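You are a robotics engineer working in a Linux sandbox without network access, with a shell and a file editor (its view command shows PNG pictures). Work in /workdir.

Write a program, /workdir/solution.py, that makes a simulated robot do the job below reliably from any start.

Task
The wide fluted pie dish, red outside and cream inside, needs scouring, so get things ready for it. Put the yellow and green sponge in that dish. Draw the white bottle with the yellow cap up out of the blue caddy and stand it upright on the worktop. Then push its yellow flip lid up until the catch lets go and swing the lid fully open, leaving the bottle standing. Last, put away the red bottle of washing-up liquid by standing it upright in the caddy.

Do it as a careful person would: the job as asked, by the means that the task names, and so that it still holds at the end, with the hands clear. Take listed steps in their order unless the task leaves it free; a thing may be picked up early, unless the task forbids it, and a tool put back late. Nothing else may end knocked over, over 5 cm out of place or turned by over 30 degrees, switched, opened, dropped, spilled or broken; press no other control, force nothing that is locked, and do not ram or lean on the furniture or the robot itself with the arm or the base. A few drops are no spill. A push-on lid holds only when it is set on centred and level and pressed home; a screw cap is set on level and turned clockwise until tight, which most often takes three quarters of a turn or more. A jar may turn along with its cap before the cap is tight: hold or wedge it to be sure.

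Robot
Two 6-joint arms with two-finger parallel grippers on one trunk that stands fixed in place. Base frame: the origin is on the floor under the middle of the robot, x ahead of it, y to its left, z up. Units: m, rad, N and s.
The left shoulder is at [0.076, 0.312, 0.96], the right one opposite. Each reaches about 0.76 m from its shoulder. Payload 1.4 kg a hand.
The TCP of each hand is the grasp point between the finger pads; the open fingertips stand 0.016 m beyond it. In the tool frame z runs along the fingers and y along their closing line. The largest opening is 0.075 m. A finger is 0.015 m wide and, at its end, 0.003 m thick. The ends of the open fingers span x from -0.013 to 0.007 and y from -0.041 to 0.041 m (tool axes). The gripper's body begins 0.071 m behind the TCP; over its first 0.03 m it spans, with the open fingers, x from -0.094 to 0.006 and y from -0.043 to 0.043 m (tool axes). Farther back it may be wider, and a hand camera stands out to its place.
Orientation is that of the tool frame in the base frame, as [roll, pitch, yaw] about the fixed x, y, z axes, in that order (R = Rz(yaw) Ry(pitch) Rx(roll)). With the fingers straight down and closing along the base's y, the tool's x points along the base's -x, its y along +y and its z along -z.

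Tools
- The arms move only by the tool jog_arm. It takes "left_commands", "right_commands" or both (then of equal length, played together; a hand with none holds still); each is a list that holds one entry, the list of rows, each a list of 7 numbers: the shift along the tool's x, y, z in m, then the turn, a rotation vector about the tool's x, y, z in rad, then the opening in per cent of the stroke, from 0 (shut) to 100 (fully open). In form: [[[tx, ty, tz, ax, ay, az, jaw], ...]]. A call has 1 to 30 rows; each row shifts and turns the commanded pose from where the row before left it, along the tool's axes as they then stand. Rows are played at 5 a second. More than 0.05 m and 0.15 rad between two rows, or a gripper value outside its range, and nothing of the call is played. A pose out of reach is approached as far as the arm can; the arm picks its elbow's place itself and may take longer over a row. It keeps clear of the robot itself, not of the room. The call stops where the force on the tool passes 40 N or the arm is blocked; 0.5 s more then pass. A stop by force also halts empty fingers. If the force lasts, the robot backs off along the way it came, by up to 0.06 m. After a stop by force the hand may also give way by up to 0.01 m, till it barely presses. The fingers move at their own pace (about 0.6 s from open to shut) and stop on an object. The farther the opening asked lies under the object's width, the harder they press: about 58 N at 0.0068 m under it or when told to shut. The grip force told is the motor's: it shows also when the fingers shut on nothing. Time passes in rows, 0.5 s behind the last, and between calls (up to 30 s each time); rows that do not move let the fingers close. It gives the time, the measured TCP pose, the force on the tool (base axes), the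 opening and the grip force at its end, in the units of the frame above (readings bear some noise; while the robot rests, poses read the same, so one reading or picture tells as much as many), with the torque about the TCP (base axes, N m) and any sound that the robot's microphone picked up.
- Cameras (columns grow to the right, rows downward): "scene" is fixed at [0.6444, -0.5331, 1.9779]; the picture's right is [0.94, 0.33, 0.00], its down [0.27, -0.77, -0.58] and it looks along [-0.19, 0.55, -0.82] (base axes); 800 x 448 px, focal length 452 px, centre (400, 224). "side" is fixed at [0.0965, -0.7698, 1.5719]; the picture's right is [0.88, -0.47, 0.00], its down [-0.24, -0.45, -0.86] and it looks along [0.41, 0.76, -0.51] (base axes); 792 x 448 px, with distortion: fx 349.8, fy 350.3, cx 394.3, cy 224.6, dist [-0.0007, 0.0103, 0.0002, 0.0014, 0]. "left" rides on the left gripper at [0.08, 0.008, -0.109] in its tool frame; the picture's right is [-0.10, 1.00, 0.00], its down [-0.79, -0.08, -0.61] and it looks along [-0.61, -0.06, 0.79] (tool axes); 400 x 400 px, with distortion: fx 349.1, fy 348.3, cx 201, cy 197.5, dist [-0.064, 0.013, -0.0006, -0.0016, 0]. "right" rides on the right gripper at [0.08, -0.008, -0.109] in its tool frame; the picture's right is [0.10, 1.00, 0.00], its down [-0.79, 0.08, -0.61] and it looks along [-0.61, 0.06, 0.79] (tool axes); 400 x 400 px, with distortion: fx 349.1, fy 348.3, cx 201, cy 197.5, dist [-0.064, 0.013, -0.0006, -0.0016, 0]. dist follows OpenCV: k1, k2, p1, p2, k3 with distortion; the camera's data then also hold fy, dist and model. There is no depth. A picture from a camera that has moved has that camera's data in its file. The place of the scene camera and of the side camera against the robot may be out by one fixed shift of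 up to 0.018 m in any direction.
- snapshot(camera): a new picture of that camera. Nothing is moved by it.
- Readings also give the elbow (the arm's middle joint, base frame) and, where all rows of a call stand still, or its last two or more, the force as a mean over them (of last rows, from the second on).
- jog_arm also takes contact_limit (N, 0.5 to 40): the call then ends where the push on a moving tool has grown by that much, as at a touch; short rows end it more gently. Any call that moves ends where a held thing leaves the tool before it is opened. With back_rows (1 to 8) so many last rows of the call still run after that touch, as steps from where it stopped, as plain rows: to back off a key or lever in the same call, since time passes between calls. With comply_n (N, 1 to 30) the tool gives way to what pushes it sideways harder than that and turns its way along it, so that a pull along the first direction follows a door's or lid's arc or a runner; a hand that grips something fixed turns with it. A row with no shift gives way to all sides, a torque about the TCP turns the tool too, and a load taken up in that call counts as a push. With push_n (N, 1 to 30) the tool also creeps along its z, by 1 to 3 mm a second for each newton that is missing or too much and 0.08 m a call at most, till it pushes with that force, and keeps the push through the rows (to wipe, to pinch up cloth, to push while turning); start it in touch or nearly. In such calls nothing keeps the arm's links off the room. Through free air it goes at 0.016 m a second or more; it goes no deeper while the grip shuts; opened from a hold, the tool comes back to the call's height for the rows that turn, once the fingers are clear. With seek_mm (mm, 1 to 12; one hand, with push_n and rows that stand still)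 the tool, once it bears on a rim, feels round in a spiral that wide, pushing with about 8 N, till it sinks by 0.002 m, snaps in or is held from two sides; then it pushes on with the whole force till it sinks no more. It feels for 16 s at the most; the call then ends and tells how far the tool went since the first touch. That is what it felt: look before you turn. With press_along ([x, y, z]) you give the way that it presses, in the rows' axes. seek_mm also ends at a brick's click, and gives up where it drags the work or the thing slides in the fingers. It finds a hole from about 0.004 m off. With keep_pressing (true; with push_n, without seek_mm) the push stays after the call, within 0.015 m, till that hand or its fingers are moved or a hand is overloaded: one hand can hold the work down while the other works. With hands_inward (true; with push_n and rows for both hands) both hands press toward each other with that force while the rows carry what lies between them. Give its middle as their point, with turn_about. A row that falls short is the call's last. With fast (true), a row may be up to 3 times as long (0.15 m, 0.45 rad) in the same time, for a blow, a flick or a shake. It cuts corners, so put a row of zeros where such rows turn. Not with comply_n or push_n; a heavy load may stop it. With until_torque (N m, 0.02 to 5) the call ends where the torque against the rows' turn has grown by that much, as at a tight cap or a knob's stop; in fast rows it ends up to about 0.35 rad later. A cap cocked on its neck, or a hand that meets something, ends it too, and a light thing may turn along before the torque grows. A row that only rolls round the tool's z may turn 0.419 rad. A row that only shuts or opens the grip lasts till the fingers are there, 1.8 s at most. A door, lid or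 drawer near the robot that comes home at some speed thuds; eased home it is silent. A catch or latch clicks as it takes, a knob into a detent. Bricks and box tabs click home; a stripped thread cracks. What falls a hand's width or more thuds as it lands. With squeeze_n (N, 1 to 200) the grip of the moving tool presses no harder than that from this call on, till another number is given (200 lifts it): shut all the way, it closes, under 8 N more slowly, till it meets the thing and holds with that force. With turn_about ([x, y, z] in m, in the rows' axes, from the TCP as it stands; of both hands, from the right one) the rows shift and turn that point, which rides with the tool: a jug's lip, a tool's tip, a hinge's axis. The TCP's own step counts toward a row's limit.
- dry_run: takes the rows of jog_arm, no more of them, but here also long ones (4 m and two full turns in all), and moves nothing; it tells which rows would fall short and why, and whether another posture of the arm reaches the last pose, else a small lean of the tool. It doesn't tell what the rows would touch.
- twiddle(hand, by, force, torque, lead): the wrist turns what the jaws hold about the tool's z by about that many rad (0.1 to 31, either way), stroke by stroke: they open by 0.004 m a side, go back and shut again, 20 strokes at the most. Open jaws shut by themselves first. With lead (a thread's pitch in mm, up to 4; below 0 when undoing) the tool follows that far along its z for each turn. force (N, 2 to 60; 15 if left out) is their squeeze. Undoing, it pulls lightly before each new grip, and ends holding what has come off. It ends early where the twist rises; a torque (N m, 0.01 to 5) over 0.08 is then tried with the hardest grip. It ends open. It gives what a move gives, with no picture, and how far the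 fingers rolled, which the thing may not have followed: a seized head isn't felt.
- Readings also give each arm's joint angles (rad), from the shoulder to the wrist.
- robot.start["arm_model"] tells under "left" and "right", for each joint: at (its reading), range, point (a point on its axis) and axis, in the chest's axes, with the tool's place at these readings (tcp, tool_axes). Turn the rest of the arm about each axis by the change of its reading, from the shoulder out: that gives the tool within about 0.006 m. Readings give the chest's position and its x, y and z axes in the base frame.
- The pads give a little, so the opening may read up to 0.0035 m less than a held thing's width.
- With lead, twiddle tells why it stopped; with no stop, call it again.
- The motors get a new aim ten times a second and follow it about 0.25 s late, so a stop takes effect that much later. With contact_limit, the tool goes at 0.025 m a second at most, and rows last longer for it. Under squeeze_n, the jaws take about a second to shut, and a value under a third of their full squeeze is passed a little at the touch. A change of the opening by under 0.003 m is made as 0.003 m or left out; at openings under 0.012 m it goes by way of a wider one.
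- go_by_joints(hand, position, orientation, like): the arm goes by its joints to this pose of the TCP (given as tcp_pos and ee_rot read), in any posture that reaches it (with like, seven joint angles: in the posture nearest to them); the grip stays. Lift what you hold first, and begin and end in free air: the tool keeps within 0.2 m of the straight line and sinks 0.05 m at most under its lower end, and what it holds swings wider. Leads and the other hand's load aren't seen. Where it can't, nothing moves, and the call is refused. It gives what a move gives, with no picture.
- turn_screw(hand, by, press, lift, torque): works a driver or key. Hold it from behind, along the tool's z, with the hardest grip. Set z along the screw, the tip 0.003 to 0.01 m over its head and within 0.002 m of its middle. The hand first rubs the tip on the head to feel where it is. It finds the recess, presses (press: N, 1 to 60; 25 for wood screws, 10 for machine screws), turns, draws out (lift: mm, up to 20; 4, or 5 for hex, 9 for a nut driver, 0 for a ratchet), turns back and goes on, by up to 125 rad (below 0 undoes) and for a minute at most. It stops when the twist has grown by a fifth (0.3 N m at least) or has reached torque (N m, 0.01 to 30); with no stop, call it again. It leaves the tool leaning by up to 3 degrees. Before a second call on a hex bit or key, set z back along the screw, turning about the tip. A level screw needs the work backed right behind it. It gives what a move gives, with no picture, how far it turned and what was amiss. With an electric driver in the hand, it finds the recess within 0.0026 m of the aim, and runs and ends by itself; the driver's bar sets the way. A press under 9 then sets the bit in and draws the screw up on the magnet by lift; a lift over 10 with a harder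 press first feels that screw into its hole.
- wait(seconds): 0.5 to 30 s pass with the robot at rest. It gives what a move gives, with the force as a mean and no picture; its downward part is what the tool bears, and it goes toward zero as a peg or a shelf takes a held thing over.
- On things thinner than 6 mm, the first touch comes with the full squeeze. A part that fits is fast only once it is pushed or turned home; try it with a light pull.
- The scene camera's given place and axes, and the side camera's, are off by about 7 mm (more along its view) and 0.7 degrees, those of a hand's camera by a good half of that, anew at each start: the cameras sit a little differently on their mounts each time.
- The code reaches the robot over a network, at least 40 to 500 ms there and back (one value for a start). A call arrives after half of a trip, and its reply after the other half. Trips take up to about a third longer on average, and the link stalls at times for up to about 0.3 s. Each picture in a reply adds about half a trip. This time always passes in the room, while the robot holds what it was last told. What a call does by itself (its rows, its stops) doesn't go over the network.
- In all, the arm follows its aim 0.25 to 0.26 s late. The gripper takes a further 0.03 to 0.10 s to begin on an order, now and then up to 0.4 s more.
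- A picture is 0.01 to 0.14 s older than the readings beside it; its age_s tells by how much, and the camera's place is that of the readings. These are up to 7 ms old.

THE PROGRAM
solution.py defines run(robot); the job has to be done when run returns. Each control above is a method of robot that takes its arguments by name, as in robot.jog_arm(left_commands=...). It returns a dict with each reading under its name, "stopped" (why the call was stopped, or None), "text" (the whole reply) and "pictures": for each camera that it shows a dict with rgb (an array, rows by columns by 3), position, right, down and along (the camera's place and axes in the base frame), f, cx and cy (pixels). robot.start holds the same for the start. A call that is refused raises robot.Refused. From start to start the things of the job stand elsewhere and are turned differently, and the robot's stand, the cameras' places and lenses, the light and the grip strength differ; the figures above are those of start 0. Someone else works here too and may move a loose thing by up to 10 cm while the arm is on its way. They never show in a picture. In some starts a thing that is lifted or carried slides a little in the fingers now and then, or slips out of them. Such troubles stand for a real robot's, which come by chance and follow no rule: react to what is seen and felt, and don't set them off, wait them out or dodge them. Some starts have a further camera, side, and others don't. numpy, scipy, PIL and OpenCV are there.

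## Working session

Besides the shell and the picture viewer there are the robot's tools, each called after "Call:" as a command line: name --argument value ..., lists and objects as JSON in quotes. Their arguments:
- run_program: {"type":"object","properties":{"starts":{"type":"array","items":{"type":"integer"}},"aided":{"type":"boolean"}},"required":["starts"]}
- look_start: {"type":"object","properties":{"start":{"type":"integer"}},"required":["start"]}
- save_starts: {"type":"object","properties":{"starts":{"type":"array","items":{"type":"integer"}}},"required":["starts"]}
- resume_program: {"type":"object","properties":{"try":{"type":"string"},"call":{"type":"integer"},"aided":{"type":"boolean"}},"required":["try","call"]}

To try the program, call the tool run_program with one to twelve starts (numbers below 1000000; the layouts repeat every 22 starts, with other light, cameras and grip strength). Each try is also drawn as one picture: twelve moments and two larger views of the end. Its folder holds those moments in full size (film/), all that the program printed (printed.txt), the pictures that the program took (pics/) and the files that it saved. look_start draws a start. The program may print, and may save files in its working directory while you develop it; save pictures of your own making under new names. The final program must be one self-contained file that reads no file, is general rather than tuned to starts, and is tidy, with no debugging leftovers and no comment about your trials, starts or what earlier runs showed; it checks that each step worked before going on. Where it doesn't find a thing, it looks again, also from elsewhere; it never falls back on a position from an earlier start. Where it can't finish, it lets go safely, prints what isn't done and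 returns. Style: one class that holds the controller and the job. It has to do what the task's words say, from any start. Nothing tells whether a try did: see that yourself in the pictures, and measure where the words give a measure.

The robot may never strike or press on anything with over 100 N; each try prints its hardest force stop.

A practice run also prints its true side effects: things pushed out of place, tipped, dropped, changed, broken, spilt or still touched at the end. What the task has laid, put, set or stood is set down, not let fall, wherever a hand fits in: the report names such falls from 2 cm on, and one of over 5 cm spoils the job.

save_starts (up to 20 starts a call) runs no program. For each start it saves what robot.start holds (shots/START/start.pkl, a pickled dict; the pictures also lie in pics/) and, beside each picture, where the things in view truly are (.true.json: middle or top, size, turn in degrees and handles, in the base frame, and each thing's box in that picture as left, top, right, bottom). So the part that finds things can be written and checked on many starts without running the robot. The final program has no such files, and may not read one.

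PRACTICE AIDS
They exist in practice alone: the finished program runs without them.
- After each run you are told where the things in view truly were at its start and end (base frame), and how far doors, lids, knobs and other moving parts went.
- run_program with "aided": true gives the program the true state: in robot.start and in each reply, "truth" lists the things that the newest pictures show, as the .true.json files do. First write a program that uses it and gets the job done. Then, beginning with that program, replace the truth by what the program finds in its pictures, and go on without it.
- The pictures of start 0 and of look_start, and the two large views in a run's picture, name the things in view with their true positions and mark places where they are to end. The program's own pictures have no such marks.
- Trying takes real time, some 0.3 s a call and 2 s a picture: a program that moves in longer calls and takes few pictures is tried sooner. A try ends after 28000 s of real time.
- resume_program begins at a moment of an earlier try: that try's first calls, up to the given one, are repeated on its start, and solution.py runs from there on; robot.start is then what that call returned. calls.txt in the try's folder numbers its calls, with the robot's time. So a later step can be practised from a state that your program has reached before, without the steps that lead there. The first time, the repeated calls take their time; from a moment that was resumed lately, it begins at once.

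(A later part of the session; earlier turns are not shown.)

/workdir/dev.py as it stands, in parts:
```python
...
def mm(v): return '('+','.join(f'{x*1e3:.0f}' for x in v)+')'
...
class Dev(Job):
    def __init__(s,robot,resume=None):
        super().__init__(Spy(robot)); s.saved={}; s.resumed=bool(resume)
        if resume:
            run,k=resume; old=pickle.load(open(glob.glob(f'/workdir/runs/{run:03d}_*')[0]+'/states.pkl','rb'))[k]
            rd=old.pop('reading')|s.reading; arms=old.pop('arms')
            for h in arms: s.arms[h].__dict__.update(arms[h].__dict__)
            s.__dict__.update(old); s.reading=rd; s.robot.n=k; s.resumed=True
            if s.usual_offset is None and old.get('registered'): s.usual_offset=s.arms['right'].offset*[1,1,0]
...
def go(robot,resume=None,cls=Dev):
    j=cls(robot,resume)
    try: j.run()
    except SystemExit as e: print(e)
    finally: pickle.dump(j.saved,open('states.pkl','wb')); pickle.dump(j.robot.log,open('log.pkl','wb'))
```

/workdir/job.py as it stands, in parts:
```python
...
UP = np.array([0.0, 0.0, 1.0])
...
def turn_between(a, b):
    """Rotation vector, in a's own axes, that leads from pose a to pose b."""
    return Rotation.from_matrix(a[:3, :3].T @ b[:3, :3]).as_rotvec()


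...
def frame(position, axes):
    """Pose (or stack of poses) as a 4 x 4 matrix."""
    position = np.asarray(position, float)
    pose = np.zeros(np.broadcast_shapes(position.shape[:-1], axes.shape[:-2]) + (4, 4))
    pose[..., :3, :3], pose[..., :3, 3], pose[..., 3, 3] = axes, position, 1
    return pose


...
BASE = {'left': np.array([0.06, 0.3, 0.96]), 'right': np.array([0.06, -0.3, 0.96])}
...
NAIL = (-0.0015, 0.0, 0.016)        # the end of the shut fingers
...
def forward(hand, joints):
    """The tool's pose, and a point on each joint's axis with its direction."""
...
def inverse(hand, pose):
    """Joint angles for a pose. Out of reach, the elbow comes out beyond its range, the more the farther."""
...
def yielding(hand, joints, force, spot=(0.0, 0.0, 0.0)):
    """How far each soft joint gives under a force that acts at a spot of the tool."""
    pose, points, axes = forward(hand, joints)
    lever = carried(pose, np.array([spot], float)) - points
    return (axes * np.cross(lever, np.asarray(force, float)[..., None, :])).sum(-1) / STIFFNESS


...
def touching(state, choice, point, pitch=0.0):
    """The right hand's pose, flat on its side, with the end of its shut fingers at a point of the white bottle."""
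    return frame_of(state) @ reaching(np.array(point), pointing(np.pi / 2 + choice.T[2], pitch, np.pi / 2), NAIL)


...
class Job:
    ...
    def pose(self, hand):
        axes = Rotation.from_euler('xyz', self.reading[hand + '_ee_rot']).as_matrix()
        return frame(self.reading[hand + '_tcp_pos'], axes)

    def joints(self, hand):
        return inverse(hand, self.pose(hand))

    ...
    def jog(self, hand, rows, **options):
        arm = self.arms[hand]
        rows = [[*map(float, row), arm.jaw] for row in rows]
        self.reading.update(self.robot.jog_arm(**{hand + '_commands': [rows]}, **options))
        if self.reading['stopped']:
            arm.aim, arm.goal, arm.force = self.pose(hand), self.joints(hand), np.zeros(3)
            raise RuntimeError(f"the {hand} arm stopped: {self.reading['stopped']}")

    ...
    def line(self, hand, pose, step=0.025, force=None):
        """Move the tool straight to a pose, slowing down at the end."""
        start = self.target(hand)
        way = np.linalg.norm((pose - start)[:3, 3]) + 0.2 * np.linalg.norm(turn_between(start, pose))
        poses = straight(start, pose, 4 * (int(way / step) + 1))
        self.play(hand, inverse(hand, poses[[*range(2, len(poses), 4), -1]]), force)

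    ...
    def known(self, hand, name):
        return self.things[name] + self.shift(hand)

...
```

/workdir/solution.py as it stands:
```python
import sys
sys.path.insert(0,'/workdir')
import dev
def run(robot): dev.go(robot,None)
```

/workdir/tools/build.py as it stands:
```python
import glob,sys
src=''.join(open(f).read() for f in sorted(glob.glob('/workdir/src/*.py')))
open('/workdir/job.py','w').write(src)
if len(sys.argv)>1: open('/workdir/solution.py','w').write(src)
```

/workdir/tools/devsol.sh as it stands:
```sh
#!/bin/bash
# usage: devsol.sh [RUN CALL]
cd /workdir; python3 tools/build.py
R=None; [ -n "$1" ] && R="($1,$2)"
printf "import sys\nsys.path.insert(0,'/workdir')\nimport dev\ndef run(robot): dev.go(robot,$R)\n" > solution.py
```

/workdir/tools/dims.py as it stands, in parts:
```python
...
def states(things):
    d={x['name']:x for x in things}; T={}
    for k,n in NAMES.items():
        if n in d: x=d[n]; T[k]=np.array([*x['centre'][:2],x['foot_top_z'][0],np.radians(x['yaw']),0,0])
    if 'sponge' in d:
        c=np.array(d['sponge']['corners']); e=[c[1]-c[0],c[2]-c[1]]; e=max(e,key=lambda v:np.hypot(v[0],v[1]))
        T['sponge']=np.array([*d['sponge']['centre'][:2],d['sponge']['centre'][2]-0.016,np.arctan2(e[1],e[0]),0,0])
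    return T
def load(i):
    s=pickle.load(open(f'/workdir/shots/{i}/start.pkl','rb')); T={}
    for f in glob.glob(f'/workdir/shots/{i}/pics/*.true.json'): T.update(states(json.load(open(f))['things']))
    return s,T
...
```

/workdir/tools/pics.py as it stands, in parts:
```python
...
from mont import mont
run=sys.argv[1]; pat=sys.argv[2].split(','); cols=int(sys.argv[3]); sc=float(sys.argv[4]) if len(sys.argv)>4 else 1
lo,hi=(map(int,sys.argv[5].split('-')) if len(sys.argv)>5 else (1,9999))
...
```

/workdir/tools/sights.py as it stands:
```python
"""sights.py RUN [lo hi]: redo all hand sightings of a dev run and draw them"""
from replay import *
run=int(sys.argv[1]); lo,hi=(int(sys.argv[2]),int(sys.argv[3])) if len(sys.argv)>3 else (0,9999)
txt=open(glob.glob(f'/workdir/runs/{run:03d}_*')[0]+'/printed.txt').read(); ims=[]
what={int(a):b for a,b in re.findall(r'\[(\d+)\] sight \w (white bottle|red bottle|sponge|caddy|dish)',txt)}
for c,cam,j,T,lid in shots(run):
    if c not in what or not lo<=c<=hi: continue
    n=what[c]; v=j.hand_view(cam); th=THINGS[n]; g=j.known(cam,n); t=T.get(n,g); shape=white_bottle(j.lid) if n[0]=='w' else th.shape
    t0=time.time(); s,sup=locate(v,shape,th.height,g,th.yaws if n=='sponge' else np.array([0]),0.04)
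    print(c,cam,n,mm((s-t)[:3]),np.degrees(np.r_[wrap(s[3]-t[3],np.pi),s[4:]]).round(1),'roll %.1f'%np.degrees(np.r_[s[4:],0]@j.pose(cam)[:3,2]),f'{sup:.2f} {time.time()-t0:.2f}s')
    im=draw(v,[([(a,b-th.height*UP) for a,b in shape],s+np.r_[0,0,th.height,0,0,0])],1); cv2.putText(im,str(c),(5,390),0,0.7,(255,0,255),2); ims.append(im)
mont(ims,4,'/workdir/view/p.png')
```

```bash
cd /workdir && grep -n -E "^\[(5[0-9]|[6-9][0-9]|1[0-5][0-9])\]|Trouble|Next|!!" runs/018_start1/printed.txt | cut -c1-190 | head -150; ls runs/018_start1 runs/018_start1/pics | head -80
```

```text
14:Next: put the sponge in the dish
18:Trouble: the sponge is not where it was expected
24:Next: put the sponge in the dish
50:Next: stand the white bottle on the worktop
69:[50] 108.8 L set_down>line p=(430,12,1133) hp=9,15 e=(3,-0,-0) 1.5d aim=(-0,-1,0) w=6.4 gap=39.2
70:[51] 110.6 L jaws (0.075,) gap=75.1 force=0.0 e=(3,-0,-0)
71:[52] 113.0 L set_down>let_go>line p=(343,-0,1157) hp=9,15 e=(2,0,0) 0.5d aim=(-1,-1,1) w=0.0 gap=75.1
72:[53] 117.0 L set_down>let_go>park>travel>swing p=(279,300,1183) hp=-0,29 e=(-1,0,3) 1.0d aim=(-3,0,-3) w=0.0 gap=75.1
73:[54] survey  unsure [] w(0.442,0.032,0.923,-66)(11,16) r(0.433,-0.171,0.923,-100)(12,17) c(0.611,0.309,0.923,-90)(11,21) d(0.670,-0.143,0.923,-90)(17,22) s(0.669,-0.185,0.931,32)(12,21)
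75:Next: open the flip lid
77:[55] 122.0 L open_lid>close_in>travel>swing p=(377,133,1065) hp=-66,2 e=(1,0,-0) 0.3d aim=(-1,-1,-3) w=0.0 gap=75.1
78:[56] sight L white bottle (0.427,0.018,0.925,-66) lean [ 0.5 -3.3] sup 0.58 offset (-16,-14,2) vs true (-4,2,2) -1
79:[57] 124.4 L open_lid>close_in>line p=(394,94,1057) hp=-65,2 e=(1,1,-1) 0.5d aim=(2,-2,4) w=0.0 gap=75.1
80:[58] sight L white bottle (0.427,0.017,0.927,-67) lean [ 0.6 -3. ] sup 0.67 offset (-16,-15,4) vs true (-4,1,4) -2
81:[59] 127.4 L open_lid>close_in>line p=(423,25,1057) hp=-67,2 e=(-0,0,-0) 0.2d aim=(3,-2,3) w=0.0 gap=75.1
82:[60] 129.0 L jaws (0, 200) gap=45.2 force=56.4 e=(1,0,0)
83:[61] 130.6 R jaws (0,) gap=0.0 force=39.0 e=(-2,-0,-3)
84:[62] 134.9 R open_lid>travel>swing p=(360,-38,1137) hp=37,0 e=(1,0,-0) 0.5d aim=(-1,1,-4) w=0.0 gap=0.0
85:[63] sight R white bottle (0.420,0.015,0.948,-67) lean [5.2 0.1] sup 0.79 offset (-23,-17,25) vs true (-11,-1,25) -2
86:[64] 136.9 R open_lid>line p=(360,-13,1154) hp=37,0 e=(1,-0,-3) 0.4d aim=(1,1,1) w=0.0 gap=0.0
87:[65] lid 0 true -0.0
88:[66] 138.7 R open_lid>pop_lid>line p=(375,-8,1146) hp=37,0 e=(-0,-1,-1) 0.3d aim=(2,1,6) w=0.0 gap=0.0
89:[67] sight R white bottle (0.421,0.014,0.945,-66) lean [5.3 1.1] sup 1.00 offset (-21,-18,22) vs true (-10,-2,22) -1
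90:[68] 141.2 R open_lid>pop_lid>line p=(390,-4,1144) hp=37,-0 e=(0,-1,-0) 0.3d aim=(4,1,5) w=0.0 gap=0.0
91:[69] 142.6 R open_lid>pop_lid p=(392,-3,1148) hp=37,-0 e=(1,-1,-1) 0.4d aim=(2,-1,22) w=0.0 gap=0.0
92:[70] 143.9 R open_lid>pop_lid p=(392,-4,1150) hp=38,-0 e=(1,-1,1) 0.3d aim=(-3,-4,49) w=0.0 gap=0.0
93:[71] 145.3 R open_lid>pop_lid p=(392,-2,1151) hp=38,-0 e=(0,0,2) 0.4d aim=(-7,-6,65) w=0.0 gap=0.0
94:  !!stopped 72 stopped in row 4 (right hand): the arm was blocked; the commanded pose is now the measured one
95:[72] 147.2 R open_lid>pop_lid p=(392,-3,1141) hp=38,2 e=(-0,-0,0) 0.0d aim=(0,0,0) w=0.0 gap=0.0
96:Trouble: the right arm stopped: stopped in row 4 (right hand): the arm was blocked; the commanded pose is now the measured one
97:[73] 149.0 R jaws (0.075,) gap=75.1 force=0.0 e=(1,-0,3)
98:[74] 151.4 R recover>let_go>line p=(321,-60,1152) hp=38,-1 e=(1,-2,9) 2.8d aim=(-2,-1,-12) w=0.0 gap=75.1
99:[75] 155.8 R recover>let_go>park>travel>swing p=(274,-300,1168) hp=1,31 e=(-6,0,-12) 1.8d aim=(1,-1,3) w=0.0 gap=75.1
100:[76] 157.2 L jaws (0.075,) gap=75.1 force=0.0 e=(2,1,0)
101:[77] 159.4 L recover>let_go>line p=(386,110,1058) hp=-66,2 e=(-2,3,-2) 1.0d aim=(-1,-0,1) w=0.0 gap=75.1
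102:[78] 163.8 L recover>let_go>park>travel>swing p=(280,303,1179) hp=1,31 e=(0,3,-1) 1.4d aim=(1,-1,1) w=0.0 gap=75.1
103:[79] survey  unsure [] w(0.450,0.022,0.923,-66)(19,6) r(0.433,-0.171,0.923,-100)(12,17) c(0.611,0.309,0.923,-90)(11,21) d(0.670,-0.142,0.923,-90)(17,23) s(0.669,-0.184,0.931,34)(12,22)
105:Next: open the flip lid
107:[80] 168.8 L open_lid>close_in>travel>swing p=(377,130,1063) hp=-65,2 e=(-2,1,1) 0.3d aim=(0,-3,-0) w=0.0 gap=75.1
108:[81] sight L white bottle (0.439,-0.014,0.965,-65) lean [-1.4  0.9] sup 0.59 offset (-12,-36,42) vs true (8,-30,42) -1
109:Trouble: the white bottle is not where it was expected
110:[82] 170.7 R jaws (0.075,) gap=75.1 force=0.1 e=(-6,-0,-11)
111:[83] 171.9 L jaws (0.075,) gap=75.1 force=0.0 e=(-2,1,1)
112:[84] 174.3 L recover>let_go>line p=(339,213,1067) hp=-65,3 e=(-3,3,1) 0.9d aim=(3,-1,6) w=0.0 gap=75.1
113:[85] 178.5 L recover>let_go>park>travel>swing p=(286,301,1187) hp=1,29 e=(6,1,7) 1.5d aim=(1,0,2) w=0.0 gap=75.1
114:[86] survey  unsure [] w(0.451,0.022,0.923,-65)(20,6) r(0.433,-0.171,0.923,-100)(12,17) c(0.611,0.309,0.923,-90)(11,21) d(0.670,-0.142,0.923,-90)(17,23) s(0.669,-0.184,0.931,35)(12,22)
116:Next: open the flip lid
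118:[87] 183.3 L open_lid>close_in>travel>swing p=(381,113,1090) hp=-64,4 e=(-1,6,-4) 2.8d aim=(0,-3,-3) w=0.0 gap=75.1
119:[88] sight L white bottle (0.441,-0.011,0.965,-63) lean [-0.6  1.4] sup 0.53 offset (-10,-33,42) vs true (10,-27,42) 1
120:[89] 185.6 L open_lid>close_in>line p=(401,65,1091) hp=-63,3 e=(-2,3,-7) 0.9d aim=(3,-4,6) w=0.0 gap=75.1
121:[90] sight L white bottle (0.434,0.007,0.953,-61) lean [0.1 0.1] sup 0.58 offset (-17,-15,30) vs true (3,-9,30) 3
122:[91] 187.6 L open_lid>close_in>line p=(390,78,1084) hp=-61,3 e=(-3,-2,-2) 1.2d aim=(1,-0,4) w=0.0 gap=75.1
123:[92] sight L white bottle (0.440,0.005,0.961,-51) lean [1.4 0.6] sup 0.60 offset (-11,-17,38) vs true (9,-11,38) 13
124:[93] 189.5 L open_lid>close_in>line p=(389,70,1099) hp=-51,1 e=(2,0,4) 1.2d aim=(-1,-2,2) w=0.0 gap=75.1
125:[94] sight L white bottle (0.426,0.022,0.942,-56) lean [ 3.2 -0.4] sup 0.46 offset (-24,0,19) vs true (-5,6,19) 8
126:[95] 192.6 L open_lid>close_in>line p=(421,31,1070) hp=-56,3 e=(-1,2,-3) 0.9d aim=(2,-6,5) w=0.0 gap=75.1
127:[96] 193.9 L jaws (0, 200) gap=45.9 force=56.3 e=(-1,2,-3)
128:[97] 195.6 R jaws (0,) gap=0.0 force=39.3 e=(-7,-1,-11)
129:[98] 202.0 R open_lid>travel>swing p=(342,-47,1159) hp=46,-2 e=(3,-2,4) 1.6d aim=(2,0,-12) w=0.0 gap=0.0
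130:[99] sight R white bottle (0.429,0.016,0.965,-56) lean [2.9 1.2] sup 0.78 offset (-21,-6,42) vs true (-3,0,42) 9
131:[100] 204.2 R open_lid>line p=(377,-25,1188) hp=46,-3 e=(1,-3,13) 3.2d aim=(2,4,-9) w=0.0 gap=0.0
132:[101] lid 0 true 39.7
133:[102] 206.0 R open_lid>pop_lid>line p=(388,-12,1166) hp=47,-0 e=(-2,1,2) 0.4d aim=(0,4,-7) w=0.0 gap=0.0
134:[103] 207.0 R open_lid>pop_lid>settle p=(392,-14,1164) hp=46,0 e=(2,-1,-0) 0.5d aim=(2,2,-7) w=0.0 gap=0.0
135:[104] sight R white bottle (0.431,0.019,0.967,-55) lean [ 1.8 -0.7] sup 0.60 offset (-20,-3,44) vs true (-1,3,44) 10
136:[105] 209.3 R open_lid>pop_lid>line p=(404,-2,1165) hp=47,0 e=(0,1,-1) 0.4d aim=(1,4,-7) w=0.0 gap=0.0
137:[106] 210.8 R open_lid>pop_lid p=(402,-3,1194) hp=47,-4 e=(-3,-1,24) 4.2d aim=(-2,2,-1) w=0.0 gap=0.0
138:[107] 212.3 R open_lid>pop_lid>line p=(375,-29,1202) hp=47,-5 e=(-3,-0,8) 1.3d aim=(-1,0,-11) w=0.0 gap=0.0
139:[108] 213.7 R open_lid>line p=(379,-20,1180) hp=47,-1 e=(1,1,4) 0.9d aim=(1,2,-10) w=0.0 gap=0.0
140:[109] lid 0 true 50.7
141:[110] 215.4 R open_lid>pop_lid>line p=(391,-11,1165) hp=46,0 e=(-0,-0,-1) 0.4d aim=(2,3,-6) w=0.0 gap=0.0
142:[111] sight R white bottle (0.431,0.020,0.969,-56) lean [1.7 0.8] sup 0.59 offset (-20,-2,46) vs true (-1,4,46) 9
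143:[112] 217.6 R open_lid>pop_lid>line p=(404,-1,1167) hp=46,0 e=(1,0,-1) 0.2d aim=(2,3,-7) w=0.0 gap=0.0
144:[113] 219.0 R open_lid>pop_lid p=(401,-2,1191) hp=47,-3 e=(-3,-1,18) 3.4d aim=(-2,1,2) w=0.0 gap=0.0
145:[114] 220.4 R open_lid>pop_lid>line p=(375,-27,1194) hp=47,-4 e=(-2,0,4) 1.1d aim=(-2,-0,-10) w=0.0 gap=0.0
146:[115] 221.8 R open_lid>line p=(378,-18,1178) hp=47,-0 e=(0,1,-1) 0.2d aim=(1,2,-8) w=0.0 gap=0.0
147:[116] lid 0 true 51.5
148:[117] 223.6 R open_lid>pop_lid>line p=(391,-9,1168) hp=47,0 e=(-1,0,-0) 0.3d aim=(2,2,-5) w=0.0 gap=0.0
149:[118] sight R white bottle (0.431,0.020,0.968,-56) lean [1.5 2.1] sup 0.63 offset (-20,-2,45) vs true (-1,4,45) 9
150:[119] 225.6 R open_lid>pop_lid>line p=(403,-0,1169) hp=46,-0 e=(0,1,1) 0.4d aim=(3,2,-8) w=0.0 gap=0.0
151:[120] 227.0 R open_lid>pop_lid p=(404,0,1185) hp=46,-2 e=(0,1,13) 2.4d aim=(0,1,-2) w=0.0 gap=0.0
152:[121] 228.4 R open_lid>pop_lid p=(402,-1,1200) hp=46,-5 e=(-1,-1,27) 5.4d aim=(-0,1,-3) w=0.0 gap=0.0
153:[122] 229.8 R open_lid>pop_lid>line p=(375,-26,1203) hp=47,-6 e=(-3,0,3) 0.7d aim=(-0,-0,-10) w=0.0 gap=0.0
154:[123] 231.2 R open_lid>line p=(377,-19,1179) hp=46,-0 e=(-0,-1,1) 0.2d aim=(2,3,-10) w=0.0 gap=0.0
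155:[124] lid 0 true 55.1
156:[125] 233.0 R open_lid>pop_lid>line p=(391,-9,1168) hp=47,-0 e=(-1,0,1) 0.4d aim=(1,3,-6) w=0.0 gap=0.0
157:[126] sight R white bottle (0.431,0.020,0.968,-56) lean [1.5 0.6] sup 0.52 offset (-20,-2,45) vs true (-1,4,45) 9
158:[127] 235.2 R open_lid>pop_lid>line p=(406,-0,1166) hp=46,0 e=(2,1,-1) 0.3d aim=(1,2,-6) w=0.0 gap=0.0
159:[128] 236.6 R open_lid>pop_lid p=(402,-1,1190) hp=46,-3 e=(-2,-1,18) 2.9d aim=(-2,1,2) w=0.0 gap=0.0
160:[129] 238.0 R open_lid>pop_lid>line p=(374,-27,1192) hp=46,-3 e=(-4,-0,2) 0.5d aim=(0,0,-10) w=0.0 gap=0.0
161:[130] 239.2 R open_lid>line p=(378,-19,1176) hp=46,0 e=(0,-1,-2) 0.2d aim=(2,3,-8) w=0.0 gap=0.0
162:[131] lid 10 true 55.0
163:[132] 241.0 R open_lid>pop_lid>line p=(391,-9,1168) hp=46,-0 e=(-1,-0,1) 0.3d aim=(3,3,-6) w=0.0 gap=0.0
164:[133] sight R white bottle (0.432,0.020,0.964,-56) lean [1.6 2. ] sup 0.52 offset (-19,-2,41) vs true (-0,4,41) 9
165:[134] 243.1 R open_lid>pop_lid>line p=(406,-1,1164) hp=46,0 e=(2,1,1) 0.5d aim=(2,2,-7) w=0.0 gap=0.0
166:[135] 244.5 R open_lid>pop_lid p=(404,-2,1187) hp=46,-3 e=(-1,-1,20) 3.0d aim=(-2,1,1) w=0.0 gap=0.0
167:[136] 245.9 R open_lid>pop_lid>line p=(378,-27,1190) hp=46,-3 e=(-2,0,2) 0.3d aim=(-1,-0,-10) w=0.0 gap=0.0
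168:[137] 247.3 R open_lid>line p=(378,-18,1172) hp=47,0 e=(0,1,-2) 0.3d aim=(1,1,-16) w=0.0 gap=0.0
169:[138] lid 10 true 55.0
170:[139] 249.1 R open_lid>pop_lid>line p=(393,-9,1164) hp=46,0 e=(1,1,1) 0.1d aim=(2,2,-6) w=0.0 gap=0.0
171:[140] sight R white bottle (0.432,0.019,0.964,-56) lean [1.6 1.1] sup 0.58 offset (-19,-3,41) vs true (-0,3,41) 9
172:[141] 251.4 R open_lid>pop_lid>line p=(405,-2,1165) hp=47,0 e=(1,0,2) 0.2d aim=(2,2,-8) w=0.0 gap=0.0
173:[142] 252.8 R open_lid>pop_lid p=(406,-1,1178) hp=47,-1 e=(2,1,10) 1.5d aim=(-0,1,-1) w=0.0 gap=0.0
174:[143] 254.2 R open_lid>pop_lid p=(401,-5,1201) hp=47,-6 e=(-4,-3,33) 5.8d aim=(-1,1,-0) w=0.0 gap=0.0
175:[144] 255.6 R open_lid>pop_lid>line p=(374,-31,1204) hp=47,-6 e=(-2,-1,3) 0.4d aim=(-0,1,-10) w=0.0 gap=0.0
176:[145] 257.2 R open_lid>line p=(347,-41,1188) hp=47,-1 e=(-2,-2,4) 0.6d aim=(-0,1,-12) w=0.0 gap=0.0
177:[146] 262.4 R open_lid>park>travel>swing p=(274,-302,1170) hp=1,31 e=(-6,-2,-10) 1.5d aim=(-0,0,3) w=0.0 gap=0.0
178:[147] 264.0 R jaws (0.075,) gap=75.1 force=0.0 e=(-7,-3,-10)
179:[148] 265.4 L jaws (0.075,) gap=74.9 force=0.2 e=(-1,1,-3)
180:[149] 267.7 L open_lid>let_go>line p=(370,103,1081) hp=-56,2 e=(-1,-0,5) 0.7d aim=(0,-1,-1) w=0.0 gap=74.9
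181:[150] 271.3 L open_lid>let_go>park>travel>swing p=(282,301,1183) hp=0,30 e=(2,1,3) 0.4d aim=(1,-1,2) w=0.0 gap=74.9
182:[151] survey  unsure [] w(0.440,0.038,0.923,-56)(8,22) r(0.433,-0.171,0.923,-100)(12,17) c(0.611,0.309,0.923,-90)(11,21) d(0.670,-0.143,0.923,-90)(17,22) s(0.669,-0.185,0.931,34)(12,21)
184:Next: open the flip lid
186:[152] 276.4 L open_lid>close_in>travel>swing p=(340,150,1072) hp=-56,2 e=(-0,2,-4) 0.6d aim=(1,-4,2) w=0.0 gap=74.9
187:[153] sight L white bottle (0.428,0.016,0.944,-56) lean [-1.   0.1] sup 0.41 offset (-11,-22,21) vs true (-4,0,21) 9
188:[154] 278.8 L open_lid>close_in>line p=(380,84,1071) hp=-56,2 e=(-2,-1,-5) 0.7d aim=(2,-4,5) w=0.0 gap=74.9
189:[155] sight L white bottle (0.430,0.019,0.943,-53) lean [ 0.  -0.8] sup 0.53 offset (-10,-19,20) vs true (-2,3,20) 12
190:[156] 282.0 L open_lid>close_in>line p=(423,25,1070) hp=-54,1 e=(-2,-1,-3) 0.9d aim=(2,-4,6) w=0.0 gap=74.9
191:[157] 283.4 L jaws (0, 200) gap=46.6 force=55.5 e=(-1,-1,-3)
192:[158] 285.0 R jaws (0,) gap=0.0 force=39.1 e=(-7,-2,-9)
193:[159] 291.0 R open_lid>travel>swing p=(336,-17,1170) hp=51,-0 e=(-5,10,2) 0.8d aim=(3,0,-13) w=0.0 gap=0.0
212:Next: stand the red bottle in the caddy
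runs/018_start1:
calls.txt
film
film.png
log.pkl
pics
printed.txt
solution.py
states.pkl

runs/018_start1/pics:
000_left.json
000_left.png
000_right.json
000_right.png
000_scene.json
000_scene.png
000_side.json
000_side.png
007_scene.json
007_scene.png
010_right.json
010_right.png
012_scene.json
012_scene.png
015_right.json
015_right.png
020_scene.json
020_scene.png
023_right.json
023_right.png
025_right.json
025_right.png
031_scene.json
031_scene.png
034_scene.json
034_scene.png
045_scene.json
045_scene.png
048_left.json
048_left.png
050_left.json
050_left.png
056_scene.json
056_scene.png
059_scene.json
059_scene.png
069_scene.json
069_scene.png
071_left.json
071_left.png
074_left.json
074_left.png
080_right.json
080_right.png
082_right.json
082_right.png
084_right.json
084_right.png
099_scene.json
099_scene.png
101_left.json
101_left.png
107_scene.json
107_scene.png
109_left.json
109_left.png
111_left.json
111_left.png
113_left.json
113_left.png
116_left.json
116_left.png
122_right.json
122_right.png
124_right.json
124_right.png
127_right.json
127_right.png
133_right.json
```

```bash
cd /workdir && grep -h -B3 "blocked" runs/*/printed.txt | cut -c1-170 | head -60; python3 - <<'E'
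import pickle
L=pickle.load(open('runs/018_start1/log.pkl','rb'))
for n,r in L:
    if 68<=n<=74: print(n,r['text'][:900].replace('\n',' | '),'\n')
E
sed -n 66,76p runs/018_start1/calls.txt | cut -c1-300
```

```text
    T {'centre': [0.537, 0.134, 1.066], 'yaw': -92.0, 'tilt': 3, 'foot_top_z': [0.962, 1.171]} {'centre': [0.543, 0.134, 1.174], 'now': -0.0}
[18] lift l p=[0.5329 0.1356 1.2816] e=[ 2.9  0.5 -7.5] dq=[-2. -5. 30. -9. 14.  1.] lag=[ -4.  12. -12.   6.   5.  -5.] felt=5.2 gap=0.0405
    T {'centre': [0.54, 0.133, 1.167], 'yaw': -92.0, 'tilt': 3, 'foot_top_z': [1.063, 1.271]} {'centre': [0.546, 0.134, 1.274], 'now': -0.0}
  !!stopped stopped in row 19 (left hand): the arm was blocked; the commanded pose is now the measured one
--
[26] carry l p=[ 0.5123 -0.1011  1.145 ] e=[  2.3  -1.1 -14.1] dq=[  2.  23. -11.  28.  -2.   2.] lag=[ -4. -12.  12.  -6.   5.  -5.] felt=7.0 gap=0.04
[27] carry l p=[ 0.5121 -0.101   1.146 ] e=[  2.1  -1.  -13.1] dq=[  2.  23. -15.  32.  -1.   2.] lag=[ -4. -12.  12.  -6.   5.  -5.] felt=7.2 gap=0.04
    T {'centre': [0.523, -0.098, 1.027], 'yaw': -69.0, 'tilt': 2, 'foot_top_z': [0.922, 1.131]} {'centre': [0.522, -0.103, 1.134], 'now': 0.0}
  !!stopped stopped in row 2 (left hand): the arm was blocked; the commanded pose is now the measured one
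--
[22] 58.1 F0 l p=[ 0.4702 -0.0999  1.1153] e=[0.2 0.1 0.3] dq=[-1. -0.  3. -7.  4.  6.] aim=[ 3. -4. -0.] 0.9 f=[ 5. 18. 17. 11.  6. -0.] felt=-0.3 gap=0.0418
[23] 61.0 F3 l p=[ 0.4696 -0.0994  1.1145] e=[-0.4  0.6 -0.5] dq=[-1. -0. -7. 17.  4.  6.] aim=[ 3. -4. 18.] 4.2 f=[ 5. 18. 17. 11.  6. -0.] felt=-2.3 gap=0.0418
[24] 63.9 F5 l p=[ 0.4686 -0.0978  1.1131] e=[-1.4  2.2 -1.9] dq=[ 1. -8. 14. -2. -0.  5.] aim=[ 7. -8. 51.] 9.3 f=[ 5. 18. 17. 11.  6. -0.] felt=-5.1 gap=0.0418
  !!stopped stopped in row 11 (left hand): the arm was blocked; the commanded pose is now the measured one
--
[158] 259.1 R open_lid>pop_lid>line p=(476,-95,1112) hp=19,2 e=(8,-10,-9) 3.4d aim=(0,8,27) w=0.0 gap=0.0
[159] 260.5 R open_lid>pop_lid p=(476,-95,1114) hp=20,2 e=(7,-9,-12) 3.4d aim=(-9,8,66) w=0.0 gap=0.0
[160] 261.9 R open_lid>pop_lid p=(476,-95,1115) hp=19,2 e=(7,-10,-11) 3.4d aim=(-14,6,88) w=0.0 gap=0.0
  !!stopped 161 stopped in row 4 (right hand): the arm was blocked; the commanded pose is now the measured one
[161] 263.8 R open_lid>pop_lid p=(478,-97,1108) hp=19,3 e=(0,0,0) 0.0d aim=(0,0,0) w=0.0 gap=0.0
Trouble: the right arm stopped: stopped in row 4 (right hand): the arm was blocked; the commanded pose is now the measured one
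--
[69] 142.6 R open_lid>pop_lid p=(392,-3,1148) hp=37,-0 e=(1,-1,-1) 0.4d aim=(2,-1,22) w=0.0 gap=0.0
[70] 143.9 R open_lid>pop_lid p=(392,-4,1150) hp=38,-0 e=(1,-1,1) 0.3d aim=(-3,-4,49) w=0.0 gap=0.0
[71] 145.3 R open_lid>pop_lid p=(392,-2,1151) hp=38,-0 e=(0,0,2) 0.4d aim=(-7,-6,65) w=0.0 gap=0.0
  !!stopped 72 stopped in row 4 (right hand): the arm was blocked; the commanded pose is now the measured one
[72] 147.2 R open_lid>pop_lid p=(392,-3,1141) hp=38,2 e=(-0,-0,0) 0.0d aim=(0,0,0) w=0.0 gap=0.0
Trouble: the right arm stopped: stopped in row 4 (right hand): the arm was blocked; the commanded pose is now the measured one
68 time: 141.2 | left_tcp_pos: [0.4249, 0.0248, 1.0573] | left_ee_rot: [2.218, 1.506, 1.058] | left_ft_force: [-1.9, 1.6, -0.1] | left_moment: [-0.05, 0.06, -0.05] | left_finger_gap: 0.0452 | left_grasp_force: 55.7 | left_joint angles: [0.4, 0.01, 0.0, 2.262, -0.649, 0.813, -0.087] | left_elbow: [0.081, 0.2911, 1.2238] | right_tcp_pos: [0.3905, -0.0036, 1.1437] | right_ee_rot: [1.569, 0.0, 2.225] | right_ft_force: [-4.3, -3.2, -1.6] | right_moment: [0.09, -0.05, -0.08] | right_finger_gap: 0.0 | right_grasp_force: 38.7 | right_joint angles: [0.618, -0.223, 0.0, 2.332, -0.541, 1.534, 1.571] | right_elbow: [0.0291, -0.322, 1.217] | right joints allow a turn about the tool's z of: [0.349, -3.491] | chest position: [0.0, 0.0, 0.9601] | chest axes: [[1.0, 0.0, 0.0], [0.0, 1.0, 0.0], [0.0, 0.0, 1.0]] 

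69 time: 142.6 | left_tcp_pos: [0.4254, 0.0251, 1.0577] | left_ee_rot: [2.288, 1.513, 1.135] | left_ft_force: [-2.5, 0.3, -0.1] | left_moment: [-0.08, 0.09, -0.04] | left_finger_gap: 0.0452 | left_grasp_force: 56.0 | left_joint angles: [0.4, 0.01, 0.0, 2.262, -0.649, 0.819, -0.08] | left_elbow: [0.081, 0.2911, 1.2238] | right_tcp_pos: [0.3925, -0.0029, 1.1484] | right_ee_rot: [1.569, -0.003, 2.225] | right_ft_force: [-4.0, -1.4, -3.4] | right_moment: [0.06, -0.04, -0.1] | right_finger_gap: 0.0 | right_grasp_force: 38.3 | right_joint angles: [0.616, -0.222, 0.0, 2.313, -0.522, 1.532, 1.574] | right_elbow: [0.029, -0.3219, 1.2181] | right joints allow a turn about the tool's z of: [0.349, -3.491] | chest position: [0.0, 0.0, 0.9601] | chest axes: [[1.0, 0.0, 0.0], [0.0, 1.0, 0.0], [0.0, 0.0, 1.0]] 

70 time: 143.9 | left_tcp_pos: [0.4254, 0.025, 1.0577] | left_ee_rot: [2.288, 1.513, 1.135] | left_ft_force: [-1.2, 2.0, 0.8] | left_moment: [0.05, 0.13, 0.05] | left_finger_gap: 0.0452 | left_grasp_force: 55.7 | left_joint angles: [0.4, 0.01, 0.0, 2.262, -0.649, 0.819, -0.079] | left_elbow: [0.081, 0.2911, 1.2238] | right_tcp_pos: [0.3922, -0.0035, 1.1501] | right_ee_rot: [1.567, 0.002, 2.227] | right_ft_force: [0.0, 0.8, -4.5] | right_moment: [0.04, 0.04, -0.06] | right_finger_gap: 0.0 | right_grasp_force: 38.8 | right_joint angles: [0.614, -0.222, 0.0, 2.309, -0.52, 1.529, 1.569] | right_elbow: [0.0289, -0.3219, 1.2169] | right joints allow a turn about the tool's z of: [0.349, -3.491] | chest position: [0.0, 0.0, 0.9601] | chest axes: [[1.0, 0.0, 0.0], [0.0, 1.0, 0.0], [0.0, 0.0, 1.0]] 

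71 time: 145.3 | left_tcp_pos: [0.4255, 0.025, 1.0577] | left_ee_rot: [2.288, 1.513, 1.135] | left_ft_force: [-1.8, 2.0, -0.3] | left_moment: [-0.1, 0.09, -0.02] | left_finger_gap: 0.0452 | left_grasp_force: 55.9 | left_joint angles: [0.4, 0.01, 0.0, 2.262, -0.649, 0.819, -0.079] | left_elbow: [0.081, 0.2911, 1.2238] | right_tcp_pos: [0.3916, -0.0021, 1.1511] | right_ee_rot: [1.564, 0.002, 2.23] | right_ft_force: [-0.4, -1.9, -10.1] | right_moment: [0.09, -0.01, 0.04] | right_finger_gap: 0.0 | right_grasp_force: 38.1 | right_joint angles: [0.618, -0.223, 0.0, 2.307, -0.52, 1.531, 1.569] | right_elbow: [0.0289, -0.3219, 1.2169] | right joints allow a turn about the tool's z of: [0.349, -3.491] | chest position: [0.0001, 0.0, 0.9601] | chest axes: [[1.0, 0.0, -0.0001], [0.0, 1.0, 0.0], [0.0001, 0.0, 1.0]] 

72 time: 147.2 | left_tcp_pos: [0.4259, 0.0256, 1.0577] | left_ee_rot: [2.306, 1.513, 1.155] | left_ft_force: [-0.1, 0.4, -0.7] | left_moment: [0.01, -0.06, 0.07] | left_finger_gap: 0.0452 | left_grasp_force: 55.4 | left_joint angles: [0.398, 0.01, 0.0, 2.262, -0.649, 0.82, -0.079] | left_elbow: [0.081, 0.2911, 1.2238] | right_tcp_pos: [0.3916, -0.0026, 1.1409] | right_ee_rot: [1.601, 0.004, 2.23] | right_ft_force: [0.4, 0.3, -0.7] | right_moment: [-0.12, 0.09, 0.03] | right_finger_gap: 0.0 | right_grasp_force: 38.7 | right_joint angles: [0.616, -0.222, 0.0, 2.311, -0.487, 1.529, 1.566] | right_elbow: [0.029, -0.322, 1.218] | right joints allow a turn about the tool's z of: [0.349, -3.491] | chest position: [0.0, 0.0, 0.9601] | chest axes: [[1.0, 0.0, 0.0], [0.0, 1.0, 0.0], [0.0, 0.0, 1.0]] | stops so far: 1 | stopped in row 4 (right hand): the arm was blocked; the commanded pose is now the measured one 

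73 time: 149.0 | left_tcp_pos: [0.4263, 0.0258, 1.0575] | left_ee_rot: [2.337, 1.515, 1.189] | left_ft_force: [-0.7, 1.2, 0.2] | left_mean force: [-0.03, -0.05, -0.06] | left_moment: [-0.01, -0.02, 0.04] | left_finger_gap: 0.0452 | left_grasp_force: 56.0 | left_joint angles: [0.398, 0.01, 0.0, 2.262, -0.649, 0.822, -0.075] | left_elbow: [0.081, 0.2911, 1.2238] | right_tcp_pos: [0.3925, -0.0028, 1.144] | right_ee_rot: [1.583, 0.005, 2.225] | right_ft_force: [-0.1, -0.8, -1.7] | right_mean force: [-0.3, -0.16, -0.64] | right_moment: [-0.09, 0.09, -0.02] | right_finger_gap: 0.0751 | right_grasp_force: 0.0 | right_joint angles: [0.616, -0.22, 0.0, 2.314, -0.511, 1.532, 1.566] | right_elbow: [0.029, -0.322, 1.218] | right joints allow a turn about the tool's z of: [0.349, -3.491] | chest position: [0.0, 0.0, 0.9601] | chest axes: [[1.0, 0.0, 0.0], [0.0, 1.0, 0.0], [0.0, 0.0, 1.0]] | stops so far: 1 

74 time: 151.4 | left_tcp_pos: [0.4263, 0.0257, 1.0575] | left_ee_rot: [2.329, 1.515, 1.18] | left_ft_force: [0.4, 1.0, 0.4] | left_moment: [0.11, 0.01, 0.07] | left_finger_gap: 0.0452 | left_grasp_force: 56.0 | left_joint angles: [0.398, 0.01, 0.0, 2.262, -0.649, 0.822, -0.077] | left_elbow: [0.081, 0.2911, 1.2238] | right_tcp_pos: [0.3213, -0.0597, 1.1525] | right_ee_rot: [1.553, 0.007, 2.227] | right_ft_force: [2.2, 2.1, 0.9] | right_moment: [0.04, -0.04, -0.04] | right_finger_gap: 0.0751 | right_grasp_force: 0.1 | right_joint angles: [0.588, -0.639, 0.0, 2.543, -0.349, 1.503, 1.566] | right_elbow: [-0.054, -0.3759, 1.172] | right joints allow a turn about the tool's z of: [0.349, -3.491] | chest position: [0.0, 0.0, 0.9601] | chest axes: [[1.0, 0.0, 0.0], [0.0, 1.0, 0.0], [0.0, 0.0, 1.0]] | stops so far: 1 

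66 138.7 s jog_arm
67 138.8 s snapshot
68 141.2 s jog_arm
69 142.6 s jog_arm
70 143.9 s jog_arm
71 145.3 s jog_arm
72 147.2 s jog_arm
73 149.0 s jog_arm
74 151.4 s jog_arm
75 155.8 s jog_arm
76 157.2 s jog_arm
```

```bash
cd /workdir && grep -h -E "pop_lid p=" runs/01[0-7]*/printed.txt | cut -c1-150 | head -60
```

```text
[159] 260.5 R open_lid>pop_lid p=(476,-95,1114) hp=20,2 e=(7,-9,-12) 3.4d aim=(-9,8,66) w=0.0 gap=0.0
[160] 261.9 R open_lid>pop_lid p=(476,-95,1115) hp=19,2 e=(7,-10,-11) 3.4d aim=(-14,6,88) w=0.0 gap=0.0
[161] 263.8 R open_lid>pop_lid p=(478,-97,1108) hp=19,3 e=(0,0,0) 0.0d aim=(0,0,0) w=0.0 gap=0.0
[70] 125.8 R open_lid>pop_lid p=(421,-100,1128) hp=32,-0 e=(0,-0,2) 0.4d aim=(-3,1,25) w=0.0 gap=0.0
[71] 127.2 R open_lid>pop_lid p=(421,-100,1129) hp=32,-1 e=(1,-1,3) 0.6d aim=(-5,0,44) w=0.0 gap=0.0
[72] 128.7 R open_lid>pop_lid p=(421,-100,1130) hp=32,-1 e=(1,-1,4) 0.7d aim=(-8,-1,52) w=0.0 gap=0.0
[73] 130.1 R open_lid>pop_lid p=(411,-103,1192) hp=32,-13 e=(-9,-4,66) 12.9d aim=(-1,1,4) w=0.0 gap=0.0
```

```bash
cd /workdir && export OMP_NUM_THREADS=1 && python3 tools/build.py && python3 - <<'E'
import sys,pickle,glob
sys.path[:0]=['.','tools']
from job import *
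np.set_printoptions(precision=3,suppress=True,linewidth=200)
for d in sorted(glob.glob('runs/01[5-8]*')):
    S=pickle.load(open(d+'/states.pkl','rb'))
    for n in sorted(S):
        s=S[n]
        for h in BASE:
            a=s['arms'][h]; r=s['reading']
            P=frame(r[h+'_tcp_pos'],Rotation.from_euler('xyz',r[h+'_ee_rot']).as_matrix())
            e=np.linalg.norm((a.aim-P)[:3,3]); ang=np.linalg.norm(turn_between(P,a.aim))
            if e>0.062: print(d[5:],n,h,f'{e*1e3:.0f} {ang:.3f}',inverse(h,a.aim)-inverse(h,P),a.holds,r[h+'_ft_force'])
E
```

```text
015_start0 41 left 74 0.231 [-0.002 -0.031 -0.056 -0.144  0.003  0.006] white bottle [-3.7, 1.9, -9.4]
015_start0 42 left 66 0.216 [-0.002 -0.023 -0.058 -0.134  0.004  0.006] white bottle [-4.4, 2.2, -11.4]
015_start0 43 left 66 0.216 [-0.002 -0.023 -0.058 -0.134  0.004  0.006] white bottle [-4.4, 2.2, -11.4]
016_start0 159 right 67 0.205 [ 0.017 -0.031 -0.047 -0.122  0.02   0.024] None [-1.3, -4.1, -8.1]
016_start0 160 right 89 0.276 [ 0.015 -0.041 -0.059 -0.17   0.024  0.03 ] None [-3.3, -3.5, -9.6]
018_start1 42 left 69 0.220 [ 0.001 -0.028 -0.048 -0.142 -0.011  0.005] white bottle [-5.2, 1.8, -10.3]
018_start1 43 left 64 0.210 [ 0.004 -0.027 -0.048 -0.135 -0.003  0.003] white bottle [-9.1, 1.5, -18.4]
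018_start1 44 left 64 0.210 [ 0.004 -0.027 -0.048 -0.135 -0.003  0.003] white bottle [-9.1, 1.5, -18.4]
018_start1 71 right 66 0.201 [-0.001 -0.032 -0.044 -0.126 -0.003  0.018] None [-0.4, -1.9, -10.1]
018_start2 19 right 65 0.202 [-0.016 -0.014 -0.054 -0.133  0.009  0.003] red bottle [-3.7, 0.9, -7.4]
018_start2 20 right 65 0.202 [-0.016 -0.014 -0.054 -0.133  0.009  0.003] red bottle [-3.7, 0.9, -7.4]
018_start2 57 left 75 0.234 [-0.    -0.032 -0.045 -0.157  0.001 -0.001] white bottle [-5.1, 3.6, -10.9]
018_start2 58 left 71 0.217 [-0.003 -0.017 -0.079 -0.122  0.004  0.   ] white bottle [-7.9, 4.0, -17.0]
018_start2 59 left 71 0.217 [-0.003 -0.017 -0.079 -0.122  0.004  0.   ] white bottle [-7.9, 4.0, -17.0]
018_start2 62 left 62 0.200 [-0.004 -0.069 -0.013 -0.123  0.044  0.011] white bottle [0.0, -1.3, -7.5]
018_start2 111 right 62 0.196 [-0.002 -0.037 -0.043 -0.116  0.004 -0.   ] red bottle [1.9, 1.2, -6.2]
018_start2 114 right 64 0.190 [-0.005 -0.03  -0.041 -0.123 -0.003 -0.011] red bottle [-3.6, -3.5, -7.0]
018_start2 115 right 64 0.190 [-0.005 -0.03  -0.041 -0.123 -0.003 -0.011] red bottle [-3.6, -3.5, -7.0]
018_start2 117 right 73 0.203 [-0.008 -0.055 -0.029 -0.121  0.002 -0.001] red bottle [1.7, 2.6, -4.7]
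```

```bash
cd /workdir && python3 - <<'E'
import re
s=open('dev.py').read()
s=s.replace("run,k=resume; old=pickle.load(open(glob.glob(f'/workdir/runs/{run:03d}_*')[0]+'/states.pkl','rb'))[k]","run,k=resume; old=pickle.load(open(glob.glob(f'/workdir/runs/{run}*')[0]+'/states.pkl','rb'))[k]")
open('dev.py','w').write(s)
s=open('tools/devsol.sh').read().replace('R="($1,$2)"','R="(\'$1\',$2)"'); open('tools/devsol.sh','w').write(s)
s=open('tools/replay.py').read().replace("{run:03d}_*","{run}*"); open('tools/replay.py','w').write(s)
s=open('tools/sights.py').read().replace("{run:03d}_*","{run}*").replace("run=int(sys.argv[1])","run=sys.argv[1]"); open('tools/sights.py','w').write(s)
E
cat > solution.py <<'E'
import sys
sys.path.insert(0,'/workdir')
import dev
from dev import *
class X(Dev):
    def raw(s,rows,tag,**o):
        a=s.arms['right']; out=[]
        for d in rows:
            q=s.q0 if d==0 else s.q0-yielding('right',s.q0,d*UP,np.array(NAIL))
            aim=forward('right',q)[0]
            out.append([*(aim-a.aim)[:3,3]@a.aim[:3,:3],*turn_between(a.aim,aim)]); a.aim=aim
        t=s.reading['time']
        try: s.jog('right',out,**o); ok=True
        except RuntimeError: ok=False
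        P=s.pose('right')
        print(tag,rows[-1],len(rows),f"dt={s.reading['time']-t:.1f}",mm(P[:3,3]),'err',mm((a.aim-P)[:3,3]),inverse('right',a.aim)-s.joints('right'),s.reading['right_ft_force'],s.reading['stopped'])
        return ok
    def run(s):
        ch=np.array([0.13,0.03,0.24]); T=lambda p:touching(s.known('right','white bottle'),ch,p)
        s.line('right',T([0,-0.04,0.235])); s.line('right',T([0,-0.003,0.235])); s.line('right',T([0,-0.003,0.216]),0.005,np.zeros(3))
        s.q0=s.arms['right'].goal.copy()
        s.raw([1,2,3,4],'pre')
        for f in np.arange(5,13,0.7):
            if not s.raw([f],'A1row'): break
        else: s.raw([9,6,3,0],'rel')
        s.raw([0,1,2,3,4],'pre')
        for f in np.arange(4,13,1):
            if not s.raw([f]*12,'Bstill'): break
        else: s.raw([9,6,3,0],'rel')
        s.raw([0,1,2],'pre')
        if s.raw(list(np.linspace(2,13,28)),'Cramp'): s.raw([10,7,4,0],'rel')
        s.raw([0,1],'pre')
        down=list(map(float,-UP@s.arms['right'].aim[:3,:3]))
        s.raw([1]*20,'Dpush',push_n=10,press_along=down); print(s.reading['text'][-400:])
        s.raw([1]*20,'Dpush',push_n=10,press_along=down,keep_pressing=True); print(s.reading['text'][-400:])
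def run(robot): dev.go(robot,('018_start1',66),X)
E
cat runs/018_start1/calls.txt | head -3
```

```text
1 2.6 s jog_arm
2 5.4 s jog_arm
3 7.8 s jog_arm
```

Call:
resume_program --try "018_start1" --call 66 --aided true

```text
start 1: the program ran to its end; ended at 194 s after 26 calls; force stops 0; side effects: cream cleaner is still touched; cream cleaner lid is still touched; picture: runs/019_start1/film.png
truly, at the start (base frame, m): sponge middle [0.412, -0.03, 0.939]; pie dish middle [0.653, -0.165, 0.945], turned -88.0 degrees; cream cleaner middle [0.541, 0.198, 1.03], turned -90.0 degrees; main worktop top [0.74, -0.06, 0.923], turned -90.0 degrees; cream cleaner flip lid middle [0.541, 0.198, 1.137], turned to -0.0 degrees (shut 0.0, open 150.0); washing-up liquid middle [0.421, -0.188, 1.035], turned -99.0 degrees; carry caddy middle [0.6, 0.288, 1.028], turned -90.0 degrees; grey-blue bowl middle [0.55, -0.502, 0.965], turned -90.0 degrees; cutlery drawer middle [0.575, 0.499, 0.718], slid to 0.0 (shut 0.0, open 0.42)
truly, at the end (base frame, m): sponge middle [0.657, -0.206, 0.946]; pie dish middle [0.653, -0.165, 0.945], turned -88.0 degrees; cream cleaner middle [0.43, 0.015, 1.026], turned -66.0 degrees; main worktop top [0.74, -0.06, 0.923], turned -90.0 degrees; cream cleaner flip lid middle [0.428, 0.015, 1.134], turned to -0.0 degrees (shut 0.0, open 150.0); washing-up liquid middle [0.421, -0.188, 1.035], turned -99.0 degrees; carry caddy middle [0.6, 0.288, 1.028], turned -90.0 degrees
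truly, parts that move: cream cleaner flip lid turns from 0 (shut) to 150 (open) degrees: -0 at the start, -0 to 0.2 on the way, -0 at the end; cutlery drawer slides from 0 (shut) to 420 (open) mm: 0 at the start, 0 to 0 on the way, 0 at the end; front lid clip turns from 0 (shut) to 90 (open) degrees: 0 at the start, 0 to 0 on the way, 0 at the end; right lid clip turns from 0 (shut) to 90 (open) degrees: 0 at the start, 0 to 0 on the way, 0 at the end; back lid clip turns from 0 (shut) to 90 (open) degrees: 0 at the start, 0 to 0 on the way, 0 at the end; left lid clip turns from 0 (shut) to 90 (open) degrees: 0 at the start, 0 to 0 on the way, 0 at the end
0005  0.0238  0.0206  0.093  -0.0029 -0.0147] [0.1, -0.7, 4.9] None
Bstill 5 12 dt=3.0 (402,5,1160) err (0,-1,-54) [ 0.0002  0.0294  0.0273  0.1161 -0.0046 -0.0208] [0.3, 0.4, 5.3] None
Bstill 6 12 dt=3.0 (402,5,1159) err (-0,-1,-66) [-0.0007  0.0364  0.0322  0.1406 -0.0028 -0.0251] [0.8, 0.7, 8.0] None
Bstill 7 12 dt=3.0 (402,6,1158) err (-2,-3,-76) [-0.0011  0.0407  0.0398  0.1621 -0.0054 -0.0292] [1.5, 0.5, 6.7] None
Bstill 8 12 dt=3.0 (402,6,1157) err (-3,-4,-87) [-0.001   0.0468  0.0457  0.1825 -0.0055 -0.0333] [1.6, 0.0, 9.4] None
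Bstill 9 12 dt=3.0 (402,6,1156) err (-5,-5,-97) [-0.0017  0.0523  0.0524  0.2038 -0.0047 -0.0374] [0.4, 1.2, 9.2] None
  !!stopped 87 stopped in row 12 (right hand): the arm was blocked; the commanded pose is now the measured one
Bstill 10 12 dt=3.6 (402,6,1169) err (0,0,0) [0. 0. 0. 0. 0. 0.] [0.0, 0.9, 0.5] stopped in row 12 (right hand): the arm was blocked; the commanded pose is now the measured one
pre 2 3 dt=1.2 (401,6,1161) err (2,-0,-21) [-0.0042  0.0142  0.0106  0.0379  0.0007 -0.0122] [1.0, 0.3, 4.3] None
  !!stopped 89 stopped in row 28 (right hand): the arm was blocked; the commanded pose is now the measured one
Cramp 13.0 28 dt=6.7 (403,6,1163) err (0,0,0) [0. 0. 0. 0. 0. 0.] [-0.8, 0.2, 0.3] stopped in row 28 (right hand): the arm was blocked; the commanded pose is now the measured one
pre 1 2 dt=1.0 (403,6,1162) err (0,0,-10) [ 0.0009  0.0036  0.0081  0.0165 -0.0034 -0.004 ] [1.4, 1.4, 2.6] None
Dpush 1 20 dt=4.6 (398,2,1159) err (6,4,-7) [-0.     -0.0317 -0.1276  0.3415 -0.0026 -0.0052] [0.2, 0.7, 7.7] None
ce: [0.96, 1.45, 7.11]
right_moment: [-0.06, 0.0, -0.02]
right_finger_gap: 0.0
right_grasp_force: 38.8
right_joint angles: [0.621, -0.147, 0.0, 2.353, -0.78, 1.543, 1.573]
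right_elbow: [0.0448, -0.3111, 1.221]
right joints allow a turn about the tool's z of: [0.349, -3.491]
chest position: [-0.0001, 0.0, 0.9601]
chest axes: [[1.0, 0.0, 0.0001], [0.0, 1.0, 0.0], [-0.0001, 0.0, 1.0]]
stops so far: 3
Dpush 1 20 dt=4.6 (396,1,1157) err (7,5,-5) [ 0.0002 -0.074  -0.1778  0.5091 -0.003  -0.0146] [-0.2, 2.4, 9.9] None
l pressing with: 10
right_moment: [-0.06, 0.01, -0.04]
right_finger_gap: 0.0
right_grasp_force: 38.9
right_joint angles: [0.621, -0.105, 0.0, 2.403, -0.949, 1.543, 1.581]
right_elbow: [0.0539, -0.3041, 1.2229]
right joints allow a turn about the tool's z of: [0.349, -3.491]
chest position: [-0.0001, 0.0, 0.9601]
chest axes: [[1.0, 0.0, 0.0001], [0.0, 1.0, 0.0], [-0.0001, 0.0, 1.0]]
stops so far: 3
```

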